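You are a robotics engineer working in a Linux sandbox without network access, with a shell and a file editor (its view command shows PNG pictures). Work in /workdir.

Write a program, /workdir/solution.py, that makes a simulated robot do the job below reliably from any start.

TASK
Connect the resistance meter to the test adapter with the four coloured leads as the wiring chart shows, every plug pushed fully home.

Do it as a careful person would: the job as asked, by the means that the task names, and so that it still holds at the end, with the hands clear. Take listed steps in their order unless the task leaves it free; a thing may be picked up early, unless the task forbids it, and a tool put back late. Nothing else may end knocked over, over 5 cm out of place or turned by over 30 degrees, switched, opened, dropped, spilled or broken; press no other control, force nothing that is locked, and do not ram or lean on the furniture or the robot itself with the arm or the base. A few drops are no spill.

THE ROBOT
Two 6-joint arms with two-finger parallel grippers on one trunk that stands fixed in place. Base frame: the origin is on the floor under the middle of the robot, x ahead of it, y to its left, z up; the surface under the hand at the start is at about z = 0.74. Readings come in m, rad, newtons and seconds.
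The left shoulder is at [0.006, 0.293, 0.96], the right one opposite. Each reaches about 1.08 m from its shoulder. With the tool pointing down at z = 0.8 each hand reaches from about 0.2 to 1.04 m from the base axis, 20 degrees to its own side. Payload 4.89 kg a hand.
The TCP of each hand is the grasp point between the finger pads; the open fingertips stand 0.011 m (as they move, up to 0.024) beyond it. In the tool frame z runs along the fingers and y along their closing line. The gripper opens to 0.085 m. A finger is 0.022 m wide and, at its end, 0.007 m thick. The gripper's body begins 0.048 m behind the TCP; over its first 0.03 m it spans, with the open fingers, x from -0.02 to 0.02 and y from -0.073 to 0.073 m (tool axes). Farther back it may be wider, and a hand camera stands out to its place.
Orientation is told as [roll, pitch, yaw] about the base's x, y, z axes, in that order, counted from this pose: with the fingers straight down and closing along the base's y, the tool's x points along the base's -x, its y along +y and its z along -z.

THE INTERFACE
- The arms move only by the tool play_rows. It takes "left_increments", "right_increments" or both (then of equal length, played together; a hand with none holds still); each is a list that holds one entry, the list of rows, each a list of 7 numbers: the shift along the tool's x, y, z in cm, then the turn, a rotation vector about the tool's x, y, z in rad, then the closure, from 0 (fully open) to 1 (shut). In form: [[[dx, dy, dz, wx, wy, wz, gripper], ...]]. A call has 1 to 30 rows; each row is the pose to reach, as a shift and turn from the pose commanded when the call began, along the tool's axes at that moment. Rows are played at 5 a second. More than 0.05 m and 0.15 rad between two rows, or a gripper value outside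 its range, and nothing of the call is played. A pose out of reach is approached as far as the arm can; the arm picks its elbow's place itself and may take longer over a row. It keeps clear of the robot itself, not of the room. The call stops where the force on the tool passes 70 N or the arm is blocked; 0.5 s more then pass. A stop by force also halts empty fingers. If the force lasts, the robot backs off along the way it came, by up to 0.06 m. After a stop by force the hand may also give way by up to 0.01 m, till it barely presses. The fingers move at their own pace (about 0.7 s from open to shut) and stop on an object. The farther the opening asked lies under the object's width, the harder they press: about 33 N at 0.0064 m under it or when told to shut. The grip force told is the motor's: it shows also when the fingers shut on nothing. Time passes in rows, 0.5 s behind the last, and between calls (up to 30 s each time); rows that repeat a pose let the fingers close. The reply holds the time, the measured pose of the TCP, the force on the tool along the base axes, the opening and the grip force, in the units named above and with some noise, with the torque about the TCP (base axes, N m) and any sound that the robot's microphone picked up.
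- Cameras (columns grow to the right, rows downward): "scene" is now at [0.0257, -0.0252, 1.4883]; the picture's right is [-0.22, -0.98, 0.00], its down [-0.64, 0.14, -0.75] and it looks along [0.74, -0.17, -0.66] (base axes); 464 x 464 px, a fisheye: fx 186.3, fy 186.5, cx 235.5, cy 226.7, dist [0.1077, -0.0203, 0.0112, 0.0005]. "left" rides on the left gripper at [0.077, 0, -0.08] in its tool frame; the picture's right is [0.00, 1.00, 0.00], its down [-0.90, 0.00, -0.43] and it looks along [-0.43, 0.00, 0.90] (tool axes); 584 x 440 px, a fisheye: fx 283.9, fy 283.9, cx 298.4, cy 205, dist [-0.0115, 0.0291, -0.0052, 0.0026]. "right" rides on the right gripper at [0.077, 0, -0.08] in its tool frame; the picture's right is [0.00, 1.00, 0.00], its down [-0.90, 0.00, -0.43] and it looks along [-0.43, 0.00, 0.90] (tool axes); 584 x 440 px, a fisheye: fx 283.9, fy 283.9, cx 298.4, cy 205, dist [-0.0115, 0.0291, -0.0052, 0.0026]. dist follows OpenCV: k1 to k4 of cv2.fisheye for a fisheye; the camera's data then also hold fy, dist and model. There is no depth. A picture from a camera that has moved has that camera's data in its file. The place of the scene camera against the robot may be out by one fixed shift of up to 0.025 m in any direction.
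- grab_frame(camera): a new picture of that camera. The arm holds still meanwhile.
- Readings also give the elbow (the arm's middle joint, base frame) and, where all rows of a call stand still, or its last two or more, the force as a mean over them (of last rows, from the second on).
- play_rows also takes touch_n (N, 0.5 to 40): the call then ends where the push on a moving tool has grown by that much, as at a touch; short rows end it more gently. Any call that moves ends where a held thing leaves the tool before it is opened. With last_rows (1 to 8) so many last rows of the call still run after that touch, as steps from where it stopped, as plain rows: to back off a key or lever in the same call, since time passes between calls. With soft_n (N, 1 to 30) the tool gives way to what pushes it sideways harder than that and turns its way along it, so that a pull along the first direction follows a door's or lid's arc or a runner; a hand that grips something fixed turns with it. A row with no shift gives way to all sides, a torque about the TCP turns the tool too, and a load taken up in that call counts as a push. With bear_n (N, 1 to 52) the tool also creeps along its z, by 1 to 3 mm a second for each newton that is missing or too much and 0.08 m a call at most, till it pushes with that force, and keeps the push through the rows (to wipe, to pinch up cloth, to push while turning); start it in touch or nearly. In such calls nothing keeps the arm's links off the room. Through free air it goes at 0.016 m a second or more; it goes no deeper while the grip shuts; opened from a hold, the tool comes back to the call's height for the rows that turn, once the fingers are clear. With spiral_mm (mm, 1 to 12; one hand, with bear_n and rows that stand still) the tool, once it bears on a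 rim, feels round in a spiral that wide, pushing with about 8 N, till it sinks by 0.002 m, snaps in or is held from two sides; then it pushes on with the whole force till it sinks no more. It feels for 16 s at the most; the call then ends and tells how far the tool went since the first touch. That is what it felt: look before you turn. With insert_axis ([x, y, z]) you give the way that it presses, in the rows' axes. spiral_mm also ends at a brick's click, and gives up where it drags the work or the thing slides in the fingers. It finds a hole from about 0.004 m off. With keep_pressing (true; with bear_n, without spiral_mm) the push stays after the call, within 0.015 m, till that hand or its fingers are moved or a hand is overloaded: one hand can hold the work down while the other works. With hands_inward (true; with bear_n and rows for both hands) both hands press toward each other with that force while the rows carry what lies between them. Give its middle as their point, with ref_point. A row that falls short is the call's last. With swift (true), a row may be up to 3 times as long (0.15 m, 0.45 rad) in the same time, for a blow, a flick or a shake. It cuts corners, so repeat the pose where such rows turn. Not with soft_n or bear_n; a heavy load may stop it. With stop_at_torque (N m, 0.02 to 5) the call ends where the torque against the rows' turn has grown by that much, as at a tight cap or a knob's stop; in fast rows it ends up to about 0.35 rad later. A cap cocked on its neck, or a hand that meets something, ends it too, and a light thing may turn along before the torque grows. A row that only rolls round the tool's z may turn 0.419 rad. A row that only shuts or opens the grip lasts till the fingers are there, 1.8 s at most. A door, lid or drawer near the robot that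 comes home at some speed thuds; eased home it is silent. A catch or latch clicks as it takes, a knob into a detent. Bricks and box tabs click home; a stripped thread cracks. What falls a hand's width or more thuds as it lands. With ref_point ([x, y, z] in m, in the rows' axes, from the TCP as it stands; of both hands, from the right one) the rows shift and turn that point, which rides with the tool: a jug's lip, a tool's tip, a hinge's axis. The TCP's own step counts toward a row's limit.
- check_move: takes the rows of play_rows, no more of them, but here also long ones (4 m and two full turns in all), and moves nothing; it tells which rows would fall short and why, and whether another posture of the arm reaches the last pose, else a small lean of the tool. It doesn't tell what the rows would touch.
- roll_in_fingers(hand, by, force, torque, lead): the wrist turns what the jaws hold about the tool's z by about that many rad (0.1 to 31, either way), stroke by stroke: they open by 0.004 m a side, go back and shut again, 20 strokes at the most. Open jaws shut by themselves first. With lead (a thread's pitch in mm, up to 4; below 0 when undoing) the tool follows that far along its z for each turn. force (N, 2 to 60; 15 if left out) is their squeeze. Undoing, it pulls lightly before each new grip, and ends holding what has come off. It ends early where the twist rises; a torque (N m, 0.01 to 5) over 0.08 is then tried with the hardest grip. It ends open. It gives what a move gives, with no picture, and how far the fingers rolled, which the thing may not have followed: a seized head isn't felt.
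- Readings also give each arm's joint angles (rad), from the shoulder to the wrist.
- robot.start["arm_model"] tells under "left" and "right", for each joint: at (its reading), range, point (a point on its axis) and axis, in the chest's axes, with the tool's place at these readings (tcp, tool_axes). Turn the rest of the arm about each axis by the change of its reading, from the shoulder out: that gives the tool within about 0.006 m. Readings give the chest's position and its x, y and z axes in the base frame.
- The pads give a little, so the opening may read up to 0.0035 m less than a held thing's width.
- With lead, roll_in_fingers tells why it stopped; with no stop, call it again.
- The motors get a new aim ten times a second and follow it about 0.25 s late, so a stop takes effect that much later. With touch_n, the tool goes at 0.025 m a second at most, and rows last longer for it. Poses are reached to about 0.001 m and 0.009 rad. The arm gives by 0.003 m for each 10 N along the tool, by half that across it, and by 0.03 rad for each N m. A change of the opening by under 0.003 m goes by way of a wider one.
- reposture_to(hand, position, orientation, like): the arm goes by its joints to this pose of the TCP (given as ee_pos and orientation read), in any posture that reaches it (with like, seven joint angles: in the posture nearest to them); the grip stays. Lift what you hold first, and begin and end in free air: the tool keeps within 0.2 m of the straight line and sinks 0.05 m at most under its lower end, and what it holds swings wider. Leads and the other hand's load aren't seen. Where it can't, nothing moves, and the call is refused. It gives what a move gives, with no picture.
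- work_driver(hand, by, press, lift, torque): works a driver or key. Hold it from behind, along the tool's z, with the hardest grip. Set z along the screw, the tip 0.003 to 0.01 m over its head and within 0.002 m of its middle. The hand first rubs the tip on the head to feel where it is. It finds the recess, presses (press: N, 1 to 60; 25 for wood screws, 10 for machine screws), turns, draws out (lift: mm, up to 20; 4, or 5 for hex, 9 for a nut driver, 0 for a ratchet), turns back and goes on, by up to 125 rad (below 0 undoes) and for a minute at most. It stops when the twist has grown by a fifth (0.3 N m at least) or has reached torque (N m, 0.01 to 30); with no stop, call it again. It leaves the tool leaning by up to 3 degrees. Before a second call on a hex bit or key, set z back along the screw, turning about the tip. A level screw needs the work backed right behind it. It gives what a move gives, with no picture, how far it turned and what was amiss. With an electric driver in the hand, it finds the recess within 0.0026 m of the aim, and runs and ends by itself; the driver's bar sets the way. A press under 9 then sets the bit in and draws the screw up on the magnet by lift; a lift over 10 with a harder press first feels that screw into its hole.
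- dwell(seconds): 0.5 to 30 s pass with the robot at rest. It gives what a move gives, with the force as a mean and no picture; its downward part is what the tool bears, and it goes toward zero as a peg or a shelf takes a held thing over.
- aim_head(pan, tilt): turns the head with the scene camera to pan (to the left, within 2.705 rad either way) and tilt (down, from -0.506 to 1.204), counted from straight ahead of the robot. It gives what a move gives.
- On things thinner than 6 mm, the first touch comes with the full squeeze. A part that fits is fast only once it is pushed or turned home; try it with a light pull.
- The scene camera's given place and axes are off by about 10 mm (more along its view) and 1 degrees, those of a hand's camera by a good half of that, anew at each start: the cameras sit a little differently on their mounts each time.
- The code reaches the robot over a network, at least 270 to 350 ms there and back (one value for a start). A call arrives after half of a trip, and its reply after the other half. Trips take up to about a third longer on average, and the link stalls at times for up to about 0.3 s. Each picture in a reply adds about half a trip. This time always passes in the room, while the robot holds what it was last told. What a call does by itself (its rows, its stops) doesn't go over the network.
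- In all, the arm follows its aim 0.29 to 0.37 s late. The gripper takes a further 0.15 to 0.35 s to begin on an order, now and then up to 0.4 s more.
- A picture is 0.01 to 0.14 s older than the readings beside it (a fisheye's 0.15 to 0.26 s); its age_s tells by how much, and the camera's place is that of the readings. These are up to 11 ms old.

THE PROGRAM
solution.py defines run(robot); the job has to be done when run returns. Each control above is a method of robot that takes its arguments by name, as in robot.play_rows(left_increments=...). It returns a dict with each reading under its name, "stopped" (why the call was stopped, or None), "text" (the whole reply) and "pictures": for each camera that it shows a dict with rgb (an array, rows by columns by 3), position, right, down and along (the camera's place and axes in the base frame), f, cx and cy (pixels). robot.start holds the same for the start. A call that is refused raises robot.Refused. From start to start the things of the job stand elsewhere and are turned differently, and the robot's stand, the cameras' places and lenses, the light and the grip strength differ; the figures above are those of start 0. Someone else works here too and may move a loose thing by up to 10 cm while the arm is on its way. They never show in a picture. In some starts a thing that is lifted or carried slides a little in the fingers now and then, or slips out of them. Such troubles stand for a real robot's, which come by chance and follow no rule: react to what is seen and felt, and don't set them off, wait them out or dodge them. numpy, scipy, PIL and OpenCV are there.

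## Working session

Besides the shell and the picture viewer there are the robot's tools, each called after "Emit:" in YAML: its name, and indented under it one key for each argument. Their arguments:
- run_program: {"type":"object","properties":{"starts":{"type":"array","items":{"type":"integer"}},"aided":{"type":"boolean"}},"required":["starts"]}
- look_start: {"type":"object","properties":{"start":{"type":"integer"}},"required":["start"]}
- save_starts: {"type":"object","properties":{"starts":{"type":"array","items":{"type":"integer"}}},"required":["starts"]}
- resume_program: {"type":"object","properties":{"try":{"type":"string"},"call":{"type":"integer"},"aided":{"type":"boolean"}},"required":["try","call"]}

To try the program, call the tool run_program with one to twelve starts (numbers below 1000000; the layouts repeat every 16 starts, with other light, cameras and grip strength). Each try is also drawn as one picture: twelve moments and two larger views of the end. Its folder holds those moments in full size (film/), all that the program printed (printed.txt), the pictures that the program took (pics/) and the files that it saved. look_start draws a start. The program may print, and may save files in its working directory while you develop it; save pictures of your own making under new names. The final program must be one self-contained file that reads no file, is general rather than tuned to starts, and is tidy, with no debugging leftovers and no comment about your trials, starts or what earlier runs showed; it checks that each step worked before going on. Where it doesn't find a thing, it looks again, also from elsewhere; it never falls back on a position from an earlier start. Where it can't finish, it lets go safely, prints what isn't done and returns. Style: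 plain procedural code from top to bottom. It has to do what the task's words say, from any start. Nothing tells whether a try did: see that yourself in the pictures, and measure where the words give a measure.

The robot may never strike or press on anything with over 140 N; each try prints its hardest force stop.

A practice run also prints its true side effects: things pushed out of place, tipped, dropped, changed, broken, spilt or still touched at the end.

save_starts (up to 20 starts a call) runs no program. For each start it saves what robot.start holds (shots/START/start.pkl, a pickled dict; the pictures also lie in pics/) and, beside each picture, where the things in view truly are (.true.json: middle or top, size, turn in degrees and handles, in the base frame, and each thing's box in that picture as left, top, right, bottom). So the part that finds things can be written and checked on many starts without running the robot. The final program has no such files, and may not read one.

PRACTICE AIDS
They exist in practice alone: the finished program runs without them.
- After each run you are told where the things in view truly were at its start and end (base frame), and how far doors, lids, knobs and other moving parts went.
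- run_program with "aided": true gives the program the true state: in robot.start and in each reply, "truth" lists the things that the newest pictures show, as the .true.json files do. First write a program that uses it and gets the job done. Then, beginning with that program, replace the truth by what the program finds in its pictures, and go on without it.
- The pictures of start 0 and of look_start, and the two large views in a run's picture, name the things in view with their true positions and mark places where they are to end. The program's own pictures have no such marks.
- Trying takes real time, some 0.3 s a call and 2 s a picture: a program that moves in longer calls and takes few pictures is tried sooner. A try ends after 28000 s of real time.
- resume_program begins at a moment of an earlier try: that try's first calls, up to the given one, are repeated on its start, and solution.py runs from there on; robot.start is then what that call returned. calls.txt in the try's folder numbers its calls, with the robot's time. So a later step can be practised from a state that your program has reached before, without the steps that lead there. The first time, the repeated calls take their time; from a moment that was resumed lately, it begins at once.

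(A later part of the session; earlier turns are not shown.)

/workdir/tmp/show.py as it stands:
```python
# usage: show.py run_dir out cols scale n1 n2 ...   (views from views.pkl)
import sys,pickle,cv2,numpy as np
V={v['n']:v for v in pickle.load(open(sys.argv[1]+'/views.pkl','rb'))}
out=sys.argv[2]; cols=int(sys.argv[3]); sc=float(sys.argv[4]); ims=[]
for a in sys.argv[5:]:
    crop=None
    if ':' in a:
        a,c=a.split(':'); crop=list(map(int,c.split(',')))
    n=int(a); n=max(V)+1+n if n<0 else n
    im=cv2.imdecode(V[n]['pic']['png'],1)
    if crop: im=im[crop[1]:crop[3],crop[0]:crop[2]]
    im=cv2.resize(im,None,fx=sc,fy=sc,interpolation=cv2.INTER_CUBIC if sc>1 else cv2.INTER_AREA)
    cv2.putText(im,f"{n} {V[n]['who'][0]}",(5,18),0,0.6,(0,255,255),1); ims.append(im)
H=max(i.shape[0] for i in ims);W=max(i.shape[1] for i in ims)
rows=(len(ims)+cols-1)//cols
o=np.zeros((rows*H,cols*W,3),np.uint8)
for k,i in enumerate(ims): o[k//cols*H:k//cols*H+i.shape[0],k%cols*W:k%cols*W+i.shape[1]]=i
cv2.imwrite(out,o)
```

```bash
cd /workdir && cat > tmp/brief.py <<'EOF'
import sys,re
for run in sys.argv[1:]:
    print('##',run); out=''
    for l in open(run+'/log.txt'):
        m=re.match(r'\[ *([\d.]+) v(\d+) c(\d+)\] (.*)',l)
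        if not m: continue
        t,v,c,s=m.groups(); s=s.strip()
        if s.startswith('====='):
            w=s.split(); key=' '.join(w[1:4]) if w[1]=='advance' else 'inspect'
            if key!=out.split('|')[0].split(' ',2)[-1].strip() or len(out)>150:
                if out: print(out)
                out=f'{float(t):.0f}s c{c} {key.replace("advance ","")} |'; out=f'{float(t):.0f}s c{c} {key} |'
            else: out+=f' c{c}'
        elif s.startswith('fetch'): out+=' fetch' if 'True' in s else ' NOFETCH'
        elif s.startswith('pick') and 'TROUBLE' not in s: out+=' '+s[6].upper()
        elif 'TROUBLE' in s: out+=' !'+s.split('TROUBLE ')[1][-32:]+'!'
        elif 'HELD' in s:
            m=re.search(r'\[(.*)\] tilt (\d+)',s); e=[round(float(x)) for x in m.group(1).split()]
            out+=f' v{v}'+(f'{e}t{m.group(2)}'.replace(' ','') if max(map(abs,e))>2 or int(m.group(2))>6 else '')
        elif s.startswith('play') and 'spiral' in s: out+=' sp'
        elif s.startswith('push_home'): out+=' ok' if 'True' in s else ' NOSNAP'
        elif s.startswith('height_above'):
            r=float(s.split('->')[1].split()[0])*1000
            if r>1.2: out+=f' {r:.1f}(v{v})'
        elif s.startswith('sweep'): out+=' sweep'+s.split(')')[0].split()[-1]
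        elif s.startswith('unplug'): out+=' unplug'+s.split(',')[1].strip()
        elif s.startswith('lay_out'): out+=' LAYOUT'
        elif s.startswith('measure') and '-> None' in s: out+=f' nopose(v{v})'
        elif s.startswith('lead_order'): print(s)
        if s.startswith('play') and ('pop' in s or 'thud' in s): out+=' POP' if 'pop' in s else ' THUD'
    print(out)
EOF
python3 tmp/brief.py runs/009_start{0,2,9,10,12,15} | sed 's/advance //'
```

```text
## runs/009_start0
lead_order ({}) -> (black, yellow, green, red)
69s c34 black 3 | L fetch c46 R v20 sp ok
137s c64 black 5 | R v28[-8,0,3]t0 ok
205s c90 yellow 1 | L fetch c103 L v34 sp ok
268s c120 yellow 4 | L fetch c132 R v40 sp ok
351s c151 green 7 | R fetch c163 R v46 sp ok
409s c179 green 2 | R v50 ok
455s c197 red 6 | R v54 ok
489s c212 red 0 | R fetch c224 R v60 ok
547s c240 inspect | inf(v62) 2.6(v63) inf(v64) POP unplug3 v65[16,26,-80]t47 sp NOSNAP 3.3(v66)
604s c261 black 3 | nopose(v80) nopose(v81) nopose(v82) nopose(v83) POP unplug5) -> None v84 ok inf(v85) LAYOUT c313 R fetch c325 NOFETCH R fetch
788s c339 black 3 | R fetch c355 NOFETCH R fetch c369 R v101 sp ok
893s c387 inspect | 14.0(v103) 1.5(v105) 1.4(v106) inf(v106)
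## runs/009_start2
lead_order ({}) -> (black, yellow, green, red)
75s c34 black 3 | R fetch c47 R v20 ok
139s c62 black 5 | R fetch c75 R v26[0,-1,3]t1 sp ok
214s c92 yellow 1 | L v30 sp ok
255s c109 yellow 4 | R v34 sp ok
307s c128 green 7 | R v38 ok
343s c144 green 2 | R v42 ok
382s c160 red 6 | R v46 sp ok 3.4(v47) 4.5(v48) 3.6(v49) POP unplug6 sweep1 v50 ok
457s c194 red 0 | R v54 sp NOSNAP sweep1 v55 sp NOSNAP sweep-1 v56 sp NOSNAP c233 R v59[1,0,-3]t3 sp ok
615s c251 inspect | inf(v61) 1.9(v63) 1.4(v64)
## runs/009_start9
lead_order ({('red', 'red'): 3, ('red', 'green'): 3}) -> (black, yellow, red, green)
72s c34 black 3 | L fetch c47 L v20 sp ok
137s c63 black 5 | R fetch c77 R v26 sp ok 3.5(v27) 3.4(v28) inf(v29) POP unplug5 sweep1 v30 ok
270s c117 yellow 1 | L fetch c131 L v36 sp ok
340s c149 yellow 4 | R fetch c163 R v42[1,0,1]t7 sp ok
436s c183 red 6 | R v46 ok
471s c199 red 0 | R v50 sp ok 2.5(v51)
515s c218 green 7 | R v55 sp ok
559s c236 green 2 | R v59 ok
597s c252 inspect | 1.3(v61) inf(v61) 5.6(v63) 1.7(v64) 1.4(v65)
## runs/009_start10
lead_order ({('red', 'yellow'): 3, ('red', 'black'): 3}) -> (red, black, yellow, green)
70s c34 red 6 | R fetch c47 R v20 ok
132s c62 red 0 | R fetch c74 R v26 ok
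194s c91 black 3 | L fetch c104 L v32 sp ok 2.3(v33) 2.8(v34) 2.7(v35) POP unplug3 sweep1 v36 ok
302s c139 black 5 | R fetch c153 R v42 sp NOSNAP sweep1 v43 ok
401s c179 yellow 1 | L v47 sp ok
446s c198 yellow 4 | R v51 sp ok
498s c217 green 7 | R v55 ok
531s c232 green 2 | R v59 ok
566s c248 inspect | 3.2(v62)
## runs/009_start12
lead_order ({('red', 'black'): 1, ('yellow', 'black'): 1, ('black', 'yellow'): 1}) -> (red, black, yellow, green)
73s c34 red 6 | R fetch c47 R v20 ok
136s c62 red 0 | R fetch c74 R v26 ok
198s c90 black 3 | L v30 sp ok 2.1(v31) 2.8(v32) 3.0(v33) POP unplug3 sweep1 v34 ok 2.5(v35) 3.2(v36) 3.2(v37) POP unplug3 sweep-1 v38 ok 1.5(v39) 2.0(v40) 2.3(v41) POP unplug3
352s c157 black 3 | NOFETCH nopose(v44) NOFETCH c168 nopose(v48) NOFETCH nopose(v51) NOFETCH c184 NOFETCH nopose(v57) nopose(v59) NOFETCH c200 NOFETCH nopose(v65) NOFETCH
496s c210 black 3 | NOFETCH nopose(v70) NOFETCH c220 NOFETCH nopose(v75) NOFETCH c230 nopose(v79) NOFETCH nopose(v82) R fetch c253 R v87 sp NOSNAP sweep1 v88 sp NOSNAP sweep-1 v89 sp NOSNAP
706s c291 black 3 | R fetch c303 !p on the black plug reads 2.5 mm! c325 R v100 ok 3.7(v101) 4.1(v102) 4.1(v103) POP unplug3 sweep1 v104 ok
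877s c361 yellow 1 | L fetch c374 R v110 sp NOSNAP sweep1 v111 ok 4.1(v112) 3.7(v113) 6.7(v114) POP unplug1 sweep-1 v115 sp NOSNAP
## runs/009_start15
lead_order ({('red', 'green'): 2, ('red', 'black'): 1, ('green', 'black'): 1, ('black', 'yellow'): 2}) -> (green, red, black, yellow)
68s c32 green 7 | R fetch c45 R v19 ok
127s c61 green 2 | R fetch c73 R v25 sp ok
190s c90 red 6 | R v29 ok
223s c105 red 0 | R v33 ok
260s c121 black 3 | L fetch c134 L v39 ok
324s c150 black 5 | R fetch c163 R v45 ok 2.8(v46) 2.7(v47) 3.8(v48) POP unplug5 sweep1 v49 sp NOSNAP sweep-1 v50 ok 3.2(v51) 4.1(v52) 4.3(v53) POP unplug5
517s c223 black 5 | R v59 ok 4.3(v60) 3.3(v61) 3.3(v62) POP unplug5 sweep1 v63 sp NOSNAP sweep-1 v64 sp ok 3.9(v65) 3.3(v66) 3.3(v67) POP unplug5
695s c290 black 5 | R v72 sp ok 3.9(v73) 4.2(v74) 4.6(v75) POP unplug5 sweep1 v76 ok 3.0(v77) 3.5(v78) 2.8(v79) POP unplug5 sweep-1 v80 ok 3.2(v81) 3.8(v82) 4.4(v83) POP unplug5
844s c361 black 5 | R fetch c373 R v88 sp NOSNAP sweep1 v89 sp NOSNAP sweep-1 v90 sp NOSNAP
```

```bash
cd /workdir && C=":130,60,470,300"; python3 tmp/show.py runs/009_start15 tmp/a.png 4 1.1 26:0,0,340,240 41:100,20,440,260 46$C 51$C 60$C 65$C 73$C 77$C;  python3 tmp/show.py runs/009_start12 tmp/b.png 4 1.1 31$C 35$C 39$C 42:130,20,470,260; python3 tmp/show.py runs/009_start2 tmp/c.png 4 1.1 47$C 54$C 55$C 56$C; python3 - <<'EOF'
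import cv2,numpy as np
cv2.imwrite('/workdir/tmp/o.png',np.vstack([cv2.imread(f'/workdir/tmp/{k}.png') for k in 'abc']))
EOF
grep -v "   view" runs/009_start2/log.txt | grep -A26 "advance red 0" | sed -n '12,26p' | cut -c1-250
```

```text
[ 483.0 v53 c204] bring_over (right, 0) -> None 
[ 486.2 v54 c206]    play r 11 {'touch_n': 6.0} ([785.6 -99.4 832.3], rpy[ -0.  -54.6  -0. ]) err [ 1.1 -0.4  9.6] [ 2.  -0.1  6.4] F [-0.4, 0.3, 1.9] gap 0.014 row 8 (right hand): touch 
[ 494.4 v54 c207]    play r 3 spiral ([786.7 -99.8 841.9], rpy[  0.4 -54.6  -0.6]) err [ -4.4   0.1 -12.9] [ -7.8 -21.1   5.4] F [-0.1, 0.4, 2.7] gap 0.014 row 3 (right hand): it sank and bears again, or is held from two sides ['the right tool went s
[ 496.9 v54 c208]    play r 19 {'touch_n': 20.0} ([782.3 -99.7 793. ], rpy[  1.3 -55.8  -1.2]) err [-0.2  0.1 35.9] [ 0.  -5.  -0.1] F [0.8, 1.6, 3.2] gap 0.014 row 8 (right hand): touch 
[ 496.9 v54 c208] push_home (right, 0) -> False 
[ 499.0 v54 c209]    play r 1 {} ([782.1 -99.6 853.9], rpy[  1.3 -56.1  -1.2]) err [ 0.9 -1.3 -0.8] [-0. -0.  0.] F [-0.2, -0.2, -0.2] gap 0.014  
[ 502.5 v54 c210]    play r 12 {} ([763.6 -94.4 855.3], rpy[ -0.  -54.6  -0. ]) err [ 1.7 -0.4  0.4] [-0.4  5.  -1.7] F [-0.4, -0.5, -0.1] gap 0.014  
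[ 505.4 v54 c211]    play r 12 {'touch_n': 2.5} ([763.6 -94.4 835.3], rpy[ -0.  -54.6  -0. ]) err [0.7 0.7 6.4] [-1.6  4.  -1.2] F [1.1, 0.1, 0.8] gap 0.014 row 10 (right hand): touch 
[ 510.9 v54 c212]    play r 21 {'touch_n': 8.0} ([785.6 -99.4 842.4], rpy[  0.  -54.6  -0. ]) err [ 0.8 -0.2 -0.8] [ 2. -0.  0.] F [0.1, -0.6, 2.2] gap 0.014  
[ 512.1 v54 c213]    play r 1 {} ([785.6 -99.4 844.4], rpy[  0.  -54.6  -0. ]) err [ 0.5 -0.1 -1.4] [-0.  2. -0.] F [-0.2, 0.1, 0.6] gap 0.014  
[ 512.1 v54 c213] sweep (right, 0, 1) -> None 
[ 514.7 v55 c215]    play r 8 {'touch_n': 6.0} ([785.6 -99.4 832.3], rpy[  0.  -54.6  -0. ]) err [ 0.1 -0.2  9.3] [ 0.6 -7.   1.1] F [0.3, -0.9, 0.9] gap 0.014 row 5 (right hand): touch 
[ 520.3 v55 c216]    play r 3 spiral ([785.7 -99.6 841.6], rpy[  0.1 -55.   -0.1]) err [ -3.2  -0.1 -12.7] [ -9.8 -16.1   5.5] F [0.6, 0.6, 1.1] gap 0.014 row 3 (right hand): it sank and bears again, or is held from two sides ['the right tool went si
[ 522.8 v55 c217]    play r 19 {'touch_n': 20.0} ([782.5 -99.7 792.9], rpy[  1.1 -55.9  -0.7]) err [-0.5 -0.1 35.6] [  1.5 -10.1   4.8] F [0.5, -0.1, 3.1] gap 0.014 row 8 (right hand): touch 
[ 522.8 v55 c217] push_home (right, 0) -> False 
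```

View /workdir/tmp/o.png

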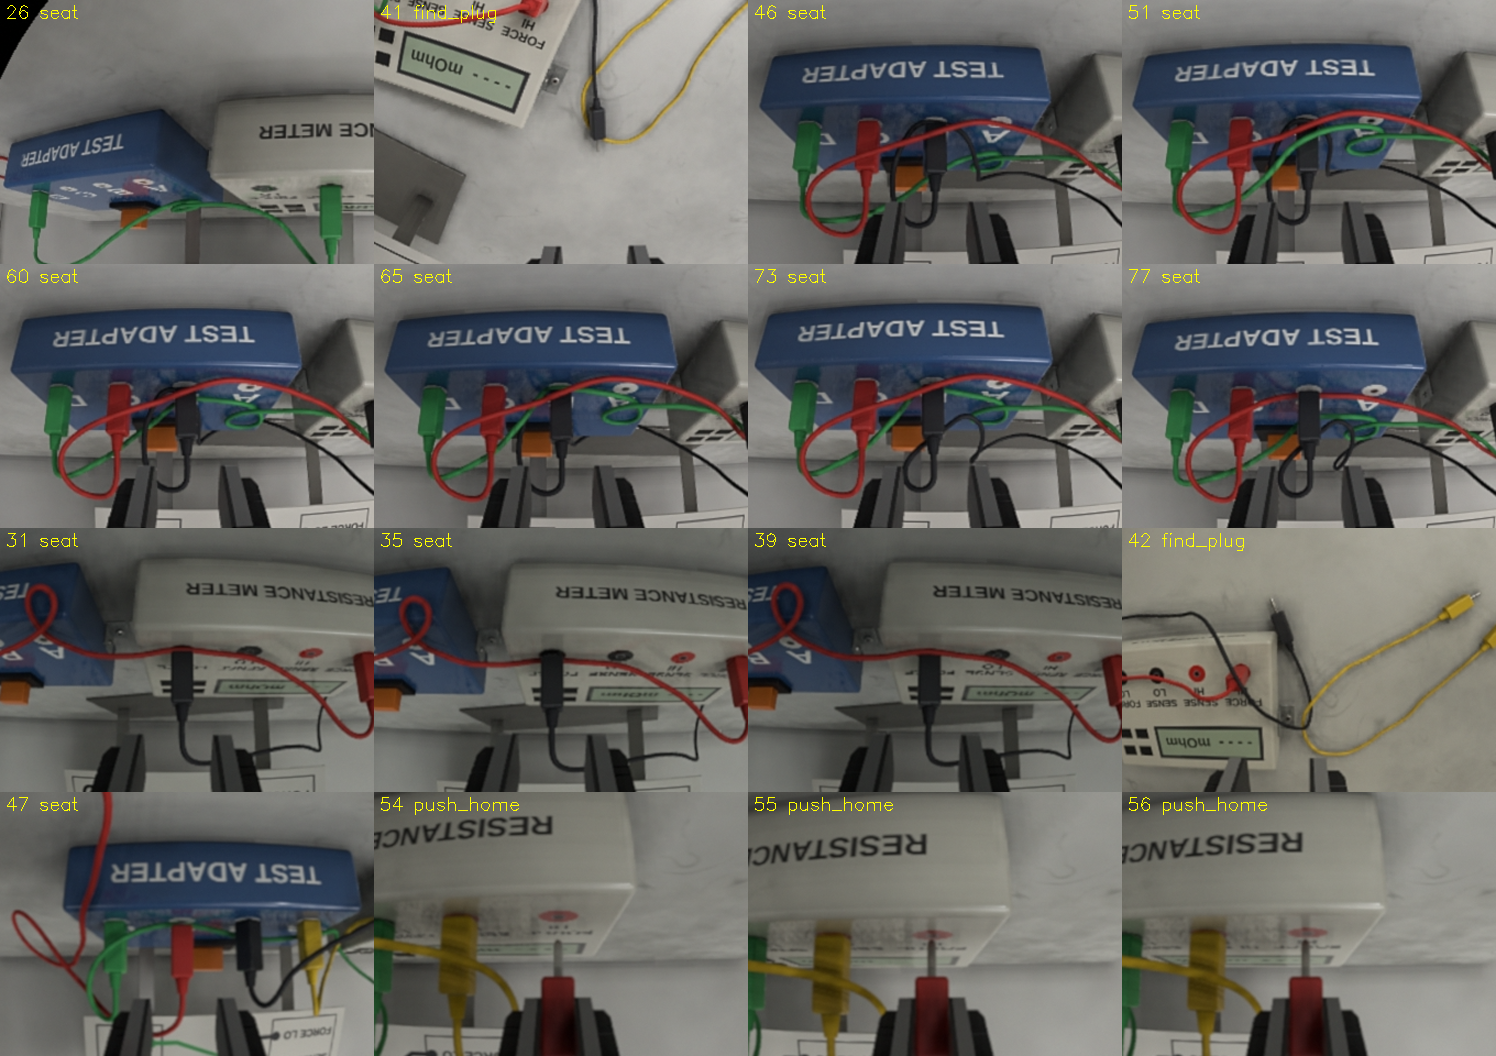

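```bash
cd /workdir && python3 - <<'EOF'
import re
for s in (0,2,9,10,12,15):
    L=open(f'runs/009_start{s}/log.txt').read().split('\n'); 
    for i,l in enumerate(L):
        if 'HELD' in l:
            out=f's{s} '+re.search(r'v\d+',l).group(0)+' '+l.split('view ')[1][0]+' '+l.split('(a,s,n) ')[1].replace('believed','b')
            j=i+1; z=None
            while 'push_home (' not in L[j] and 'TROUBLE' not in L[j] and j<i+8:
                m=re.search(r'\(\[(.*?)\], rpy\[(.*?)\]\) err \[(.*?)\] \[(.*?)\]',L[j])
                if m:
                    p=[float(x) for x in m.group(1).split()]; r=[float(x) for x in m.group(2).split()]; e=[float(x) for x in m.group(3).split()]; w=[float(x) for x in m.group(4).split()]
                    if z is None: z=p[2]+11; out+=f' pitch {r[1]:.0f} | low {z-p[2]-e[2]:.1f} xy {e[0]:.1f},{e[1]:.1f}'
                    elif 'spiral' in L[j]: out+=f' | sp {z-p[2]-e[2]:.1f} xy {e[0]:.0f},{e[1]:.0f} w {w[0]:.0f},{w[1]:.0f},{w[2]:.0f}'
                    else: out+=f' | pr {z-p[2]-e[2]:.1f}'
                    if 'snap' in L[j]: out+='*'
                j+=1
            if s in (2,9,10) or '*' not in out: print(out)
EOF
```

```text
s0 v65 r [ 16.1  25.7 -80.5] tilt 47 b 0 pitch -44 | low 11.6 xy 0.2,0.3 | pr 27.3 | sp 27.5 xy -6,-0 w 10,4,-4 | pr 27.5
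s2 v20 r [-0.5 -0.3 -0.2] tilt 0 b 0 pitch -55 | low 10.2 xy 0.6,0.2 | pr 19.1*
s2 v26 r [-0.1 -0.8  2.6] tilt 1 b 0 pitch -55 | low 1.3 xy -0.9,-0.2 | sp 19.2 xy 3,0 w 16,-28,12* | pr 19.7
s2 v30 l [-0.7  0.1 -0.2] tilt 1 b 0 pitch -45 | low 3.1 xy -0.5,0.6 | sp 19.1 xy -0,-0 w -9,-23,-1* | pr 19.2
s2 v34 r [ 0.2 -0.  -0.5] tilt 1 b 1 pitch -44 | low 1.0 xy -1.5,1.2 | sp 19.0 xy 1,-1 w 10,-43,5* | pr 19.4
s2 v38 r [-0.6  0.1  0.4] tilt 1 b 1 pitch -44 | low 9.7 xy 1.3,-0.3 | pr 18.5*
s2 v42 r [-0.5  0.   0.2] tilt 1 b 1 pitch -44 | low 10.2 xy 1.4,0.4 | pr 18.7*
s2 v46 r [-0.5 -0.7 -0.5] tilt 2 b 1 pitch -54 | low 3.1 xy 1.0,-0.2 | sp 17.6 xy -1,0 w -1,-58,2* | pr 18.1
s2 v50 r [-0.3 -0.4 -0.6] tilt 1 b 0 pitch -44 | low 10.0 xy 0.0,0.1 | pr 18.3*
s2 v54 r [-0.2  0.  -2.1] tilt 3 b 0 pitch -55 | low 1.4 xy 1.1,-0.4 | sp 14.3 xy -4,0 w -8,-21,5 | pr 14.4
s2 v55 r [-0.5 -0.9 -1.3] tilt 3 b 0 pitch -55 | low 1.7 xy 0.1,-0.2 | sp 14.4 xy -3,-0 w -10,-16,6 | pr 14.8
s2 v56 r [-0.4 -0.1 -1.8] tilt 3 b 0 pitch -55 | low 2.3 xy -0.4,0.1 | sp 15.1 xy -3,0 w 1,-46,3 | pr 15.3
s2 v59 r [ 1.  -0.1 -2.8] tilt 3 b 0 pitch -45 | low 1.1 xy -0.1,-0.3 | sp 17.3 xy -4,1 w 13,-21,4* | pr 18.1
s9 v20 l [0.1 0.7 2.4] tilt 0 b 0 pitch -55 | low 0.8 xy -0.7,-0.9 | sp 17.9 xy 1,1 w -8,-20,3* | pr 18.1
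s9 v26 r [-0.2 -0.5 -0.3] tilt 2 b 0 pitch -45 | low 1.9 xy 2.5,3.3 | pr 2.0 | sp 17.4 xy -2,-2 w 19,-25,-12 | pr 17.8*
s9 v30 r [ 0.8 -0.4 -0.8] tilt 0 b 0 pitch -44 | low 10.1 xy 0.0,0.5 | pr 18.2*
s9 v36 l [-0.3  0.5  0.3] tilt 1 b 1 pitch -55 | low 1.5 xy -1.9,0.5 | sp 18.6 xy 0,1 w -10,-36,-4* | pr 18.7
s9 v42 r [ 0.8 -0.3  0.9] tilt 7 b 0 pitch -45 | low 1.3 xy -0.7,-1.1 | sp 20.0 xy 0,1 w -19,-101,-13* | pr 20.1
s9 v46 r [ 0.  -0.2 -0.2] tilt 1 b 1 pitch -44 | low 11.1 xy 1.4,0.2 | pr 18.7*
s9 v50 r [ 0.5 -0.6  0.2] tilt 5 b 1 pitch -54 | low 1.9 xy 2.2,-0.5 | sp 19.2 xy -3,2 w 21,-73,-6* | pr 19.3
s9 v55 r [0.7 0.1 0.1] tilt 1 b 1 pitch -54 | low 0.9 xy 3.6,-0.6 | sp 18.3 xy -4,2 w 4,-24,12* | pr 18.6
s9 v59 r [-0.4 -0.1 -0.3] tilt 3 b 1 pitch -44 | low 11.1 xy 2.1,1.1 | pr 18.7*
s10 v20 r [-0.4  0.1 -1.2] tilt 1 b 0 pitch -45 | low 9.7 xy -1.8,-0.2 | pr 18.2*
s10 v26 r [-0.6  0.2  1. ] tilt 0 b 0 pitch -55 | low 9.6 xy 1.1,0.3 | pr 18.7*
s10 v32 l [-0.4  0.3  1.2] tilt 2 b 0 pitch -55 | low 3.7 xy -0.2,0.7 | sp 16.8 xy 0,-1 w -19,-17,8* | pr 16.8
s10 v36 l [-1.4  0.3 -0.2] tilt 1 b 0 pitch -45 | low 10.1 xy -0.3,-0.4 | pr 18.6*
s10 v42 r [-0.8 -0.2  0.7] tilt 1 b 0 pitch -54 | low 0.9 xy -1.0,-2.5 | sp 16.2 xy 1,3 w 5,-42,-3 | pr 16.4
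s10 v43 r [-0.5 -0.1  0.6] tilt 1 b 0 pitch -54 | low 9.4 xy 0.9,-0.4 | pr 18.3*
s10 v47 l [-0.4  0.3  0.4] tilt 1 b 1 pitch -44 | low 0.7 xy -1.4,-0.2 | sp 18.2 xy 1,1 w -4,-35,1* | pr 18.4
s10 v51 r [-0.5 -0.3  0.3] tilt 2 b 1 pitch -44 | low 1.2 xy 0.1,1.2 | sp 18.6 xy 0,-1 w 14,-38,2* | pr 18.8
s10 v55 r [-1.2 -0.6  0.3] tilt 1 b 1 pitch -44 | low 10.7 xy 1.4,-0.4 | pr 18.4*
s10 v59 r [-0.6  0.2 -1.2] tilt 1 b 1 pitch -54 | low 10.1 xy -0.3,0.7 | pr 18.4*
s12 v87 r [-0.2  0.1  1.7] tilt 6 b 0 pitch -55 | low 1.2 xy 0.8,-0.5 | sp 12.3 xy -3,0 w 0,-11,3 | pr 12.6
s12 v88 r [0.4 0.3 1.5] tilt 6 b 0 pitch -55 | low 2.5 xy -0.8,-0.3 | sp 12.3 xy -2,0 w 10,-35,2 | pr 12.6
s12 v89 r [ 0.6 -0.4  2.2] tilt 5 b 0 pitch -55 | low 2.0 xy 0.0,0.3 | sp 12.6 xy -2,-0 w 5,-31,-4 | pr 12.8
s12 v110 r [-0.2  0.2  0.7] tilt 1 b 1 pitch -44 | low 10.1 xy 0.4,-0.2 | pr 13.2 | sp 13.7 xy -1,-3 w -67,-7,17 | pr 16.2
s12 v115 r [-0.2 -0.4  1.3] tilt 1 b 0 pitch -44 | low 8.8 xy -0.0,-0.2 | pr 12.7 | sp 13.6 xy -1,-1 w -41,-57,-56 | pr 14.5
s15 v49 r [-1.1 -0.5 -1.5] tilt 1 b 0 pitch -44 | low 10.4 xy -0.2,0.3 | pr 15.6 | sp 16.1 xy -1,1 w 7,-27,-32 | pr 16.8
s15 v63 r [ 0.3 -0.5  0.3] tilt 1 b 0 pitch -45 | low 8.9 xy -0.0,-0.3 | pr 12.2 | sp 12.7 xy -0,2 w 13,9,-23 | pr 15.1
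s15 v88 r [ 0.6 -0.1  1.9] tilt 6 b 0 pitch -55 | low 4.8 xy -1.0,0.3 | sp 11.7 xy -1,1 w 0,-33,-36 | pr 12.0
s15 v89 r [ 0.5 -0.6  2.1] tilt 6 b 0 pitch -55 | low 7.7 xy -0.4,-0.0 | sp 11.7 xy -1,1 w -2,-25,-11 | pr 12.2
s15 v90 r [-0.4 -0.7  2.2] tilt 6 b 0 pitch -55 | low 4.8 xy -0.7,0.3 | sp 11.6 xy -1,-0 w -6,-35,-1 | pr 11.9
```

```bash
cd /workdir; ls; wc -l src/*; cat build.sh; cat src/10_head.py
```

```text
__pycache__
build.sh
dev
pics
runs
shots
solution.py
src
start0
tmp
  134 src/10_head.py
   42 src/20_colour.py
  102 src/30_sockets.py
   37 src/35_chart.py
  183 src/40_plugs.py
  259 src/50_motion.py
  172 src/60_survey.py
  372 src/70_handling.py
  123 src/80_job.py
 1424 total
#!/bin/bash
cd /workdir; cat src/*.py > solution.py; [ "$1" = final ] || cat dev/appendix.py $2 >> solution.py; python3 -m py_compile solution.py && wc -l solution.py
"""Connects a resistance meter to its test adapter with four banana leads, as the wiring chart shows.

The hand cameras are calibrated on the sockets, and the wiring is read from the chart. A plug lies
flat and has to go in upright, so a hand grips it leaning about 45 degrees one way and inserts it
leaning the other way. A plug that can't be gripped so is first laid on a free spot.
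"""
from functools import lru_cache
from itertools import combinations, islice, product
from types import SimpleNamespace

import cv2
import numpy as np
from scipy.optimize import least_squares, minimize
from scipy.spatial.transform import Rotation

COLOURS = ("red", "yellow", "green", "black")
SOCKET_NAMES = ("FORCE HI", "SENSE HI", "SENSE LO", "FORCE LO", "A", "B", "C", "D")
HANDS = ("right", "left")
AHEAD, LEFTWARD, UP = np.eye(3)

# Sizes of the equipment, in metres.
PLUG_WIDTH, PLUG_LENGTH, PIN_LENGTH, SLEEVE_LENGTH = 0.014, 0.034, 0.018, 0.0094
CABLE_LENGTH = 0.46
SOCKET_PITCH, RING_RADIUS = 0.044, 0.0087
BOX_FRONT, BOX_BACK, BOX_HALF_WIDTH = 0.030, 0.110, 0.095
METER_HEIGHT, ADAPTER_HEIGHT = 0.0556, 0.0456
BENCH_FRONT, BENCH_HALF_WIDTH = 0.215, 0.55
CHART_ROW_PITCH = 0.048

# The robot.
TOOL_DOWN = np.diag([-1.0, 1.0, -1.0])
CAMERA_AT = np.array([0.077, 0.0, -0.08])
CAMERA_AXES = np.array([[0.0, 1.0, 0.0], [-0.9031, 0.0, -0.4295], [-0.4295, 0.0, 0.9031]]).T
FULL_GAP, FINGER_HALF_WIDTH = 0.085, 0.011
NOMINAL_TABLE = 0.74

# How plugs are handled: the opening before a grip, the first lift, the leans of the working grip, the push in N.
OPEN_GAP, LIFT, WORKING_LEANS, PUSH = 0.03, 0.05, np.radians([45, 35]), 20.0
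HOME_TOLERANCE = 0.0015


class Trouble(Exception):
    """A step didn't work out."""


# ---------------------------------------------------------------- geometry

def unit(v):
    return np.asarray(v, float) / np.linalg.norm(v)


def heading(angle):
    return np.array([np.cos(angle), np.sin(angle), 0.0])


def turn(rotation_vector):
    return Rotation.from_rotvec(rotation_vector).as_matrix()


def turn_between(first, second):
    """The rotation vector from one orientation to another, in the first one's axes."""
    return Rotation.from_matrix(first.T @ second).as_rotvec()


def tool_axes(roll=0.0, pitch=0.0, yaw=0.0):
    return Rotation.from_euler("xyz", [roll, pitch, yaw]).as_matrix() @ TOOL_DOWN


# ---------------------------------------------------------------- cameras

def make_view(picture, mount):
    """A hand camera's picture with the tool's pose and the camera's pose on the calibrated mount."""
    given = np.column_stack([picture["right"], picture["down"], picture["along"]])
    axes = Rotation.from_matrix(given @ CAMERA_AXES.T).as_matrix()
    view = SimpleNamespace(rgb=np.asarray(picture["rgb"], np.float32), dist=np.asarray(picture["dist"]),
                           focal=np.array([picture["f"], picture["fy"]]),
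                           centre=np.array([picture["cx"], picture["cy"]]),
                           tcp=np.asarray(picture["position"]) - axes @ CAMERA_AT, tool=axes)
    set_mount(view, mount)
    return view


def set_mount(view, mount):
    view.eye = view.tcp + view.tool @ (CAMERA_AT + mount[:3])
    view.axes = view.tool @ turn(mount[3:]) @ CAMERA_AXES


def project(view, points):
    q = (np.asarray(points) - view.eye) @ view.axes
    radius = np.hypot(q[..., 0], q[..., 1])
    angle = np.arctan2(radius, q[..., 2])
    bent = angle * np.polyval([*view.dist[::-1], 1.0], angle ** 2)
    return view.centre + view.focal * q[..., :2] * (bent / np.maximum(radius, 1e-9))[..., None]


def sight_lines(view, pixels):
    xy = (np.asarray(pixels, float) - view.centre) / view.focal
    bent = np.maximum(np.linalg.norm(xy, axis=-1, keepdims=True), 1e-9)
    angle = bent
    for _ in range(12):
        angle = bent / np.polyval([*view.dist[::-1], 1.0], angle ** 2)
    return np.concatenate([xy / bent * np.sin(angle), np.cos(angle)], axis=-1) @ view.axes.T


def on_level(view, pixels, height):
    """Where the pixels' lines of sight meet a level plane."""
    lines = sight_lines(view, pixels)
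    return view.eye + lines * ((height - view.eye[2]) / lines[..., 2:])


def sample(image, pixels):
    """The image's values at the pixels, 0 outside it."""
    pixels = np.asarray(pixels, np.float32)
    grid = pixels if pixels.ndim == 3 else pixels.reshape(1, -1, 2)
    values = cv2.remap(image, grid[..., 0], grid[..., 1], cv2.INTER_LINEAR)
    return values.reshape(pixels.shape[:-1] + image.shape[2:])


def level_grid(centre, half_x, half_y, step):
    """Points of a level rectangle: x grows with the row, y with the column."""
    xs = np.arange(-round(half_x / step), round(half_x / step) + 1) * step
    ys = np.arange(-round(half_y / step), round(half_y / step) + 1) * step
    x, y = np.meshgrid(xs, ys, indexing="ij")
    return np.asarray(centre) + np.stack([x, y, np.zeros_like(x)], axis=-1)


def peaks(score, least, spacing):
    """(row, column) of the local maxima above a least score, the best first."""
    top = cv2.dilate(score, np.ones((spacing, spacing), np.uint8))
    rows, columns = np.nonzero((score >= top) & (score > least))
    order = np.argsort(-score[rows, columns])
    return list(zip(rows[order], columns[order]))
```

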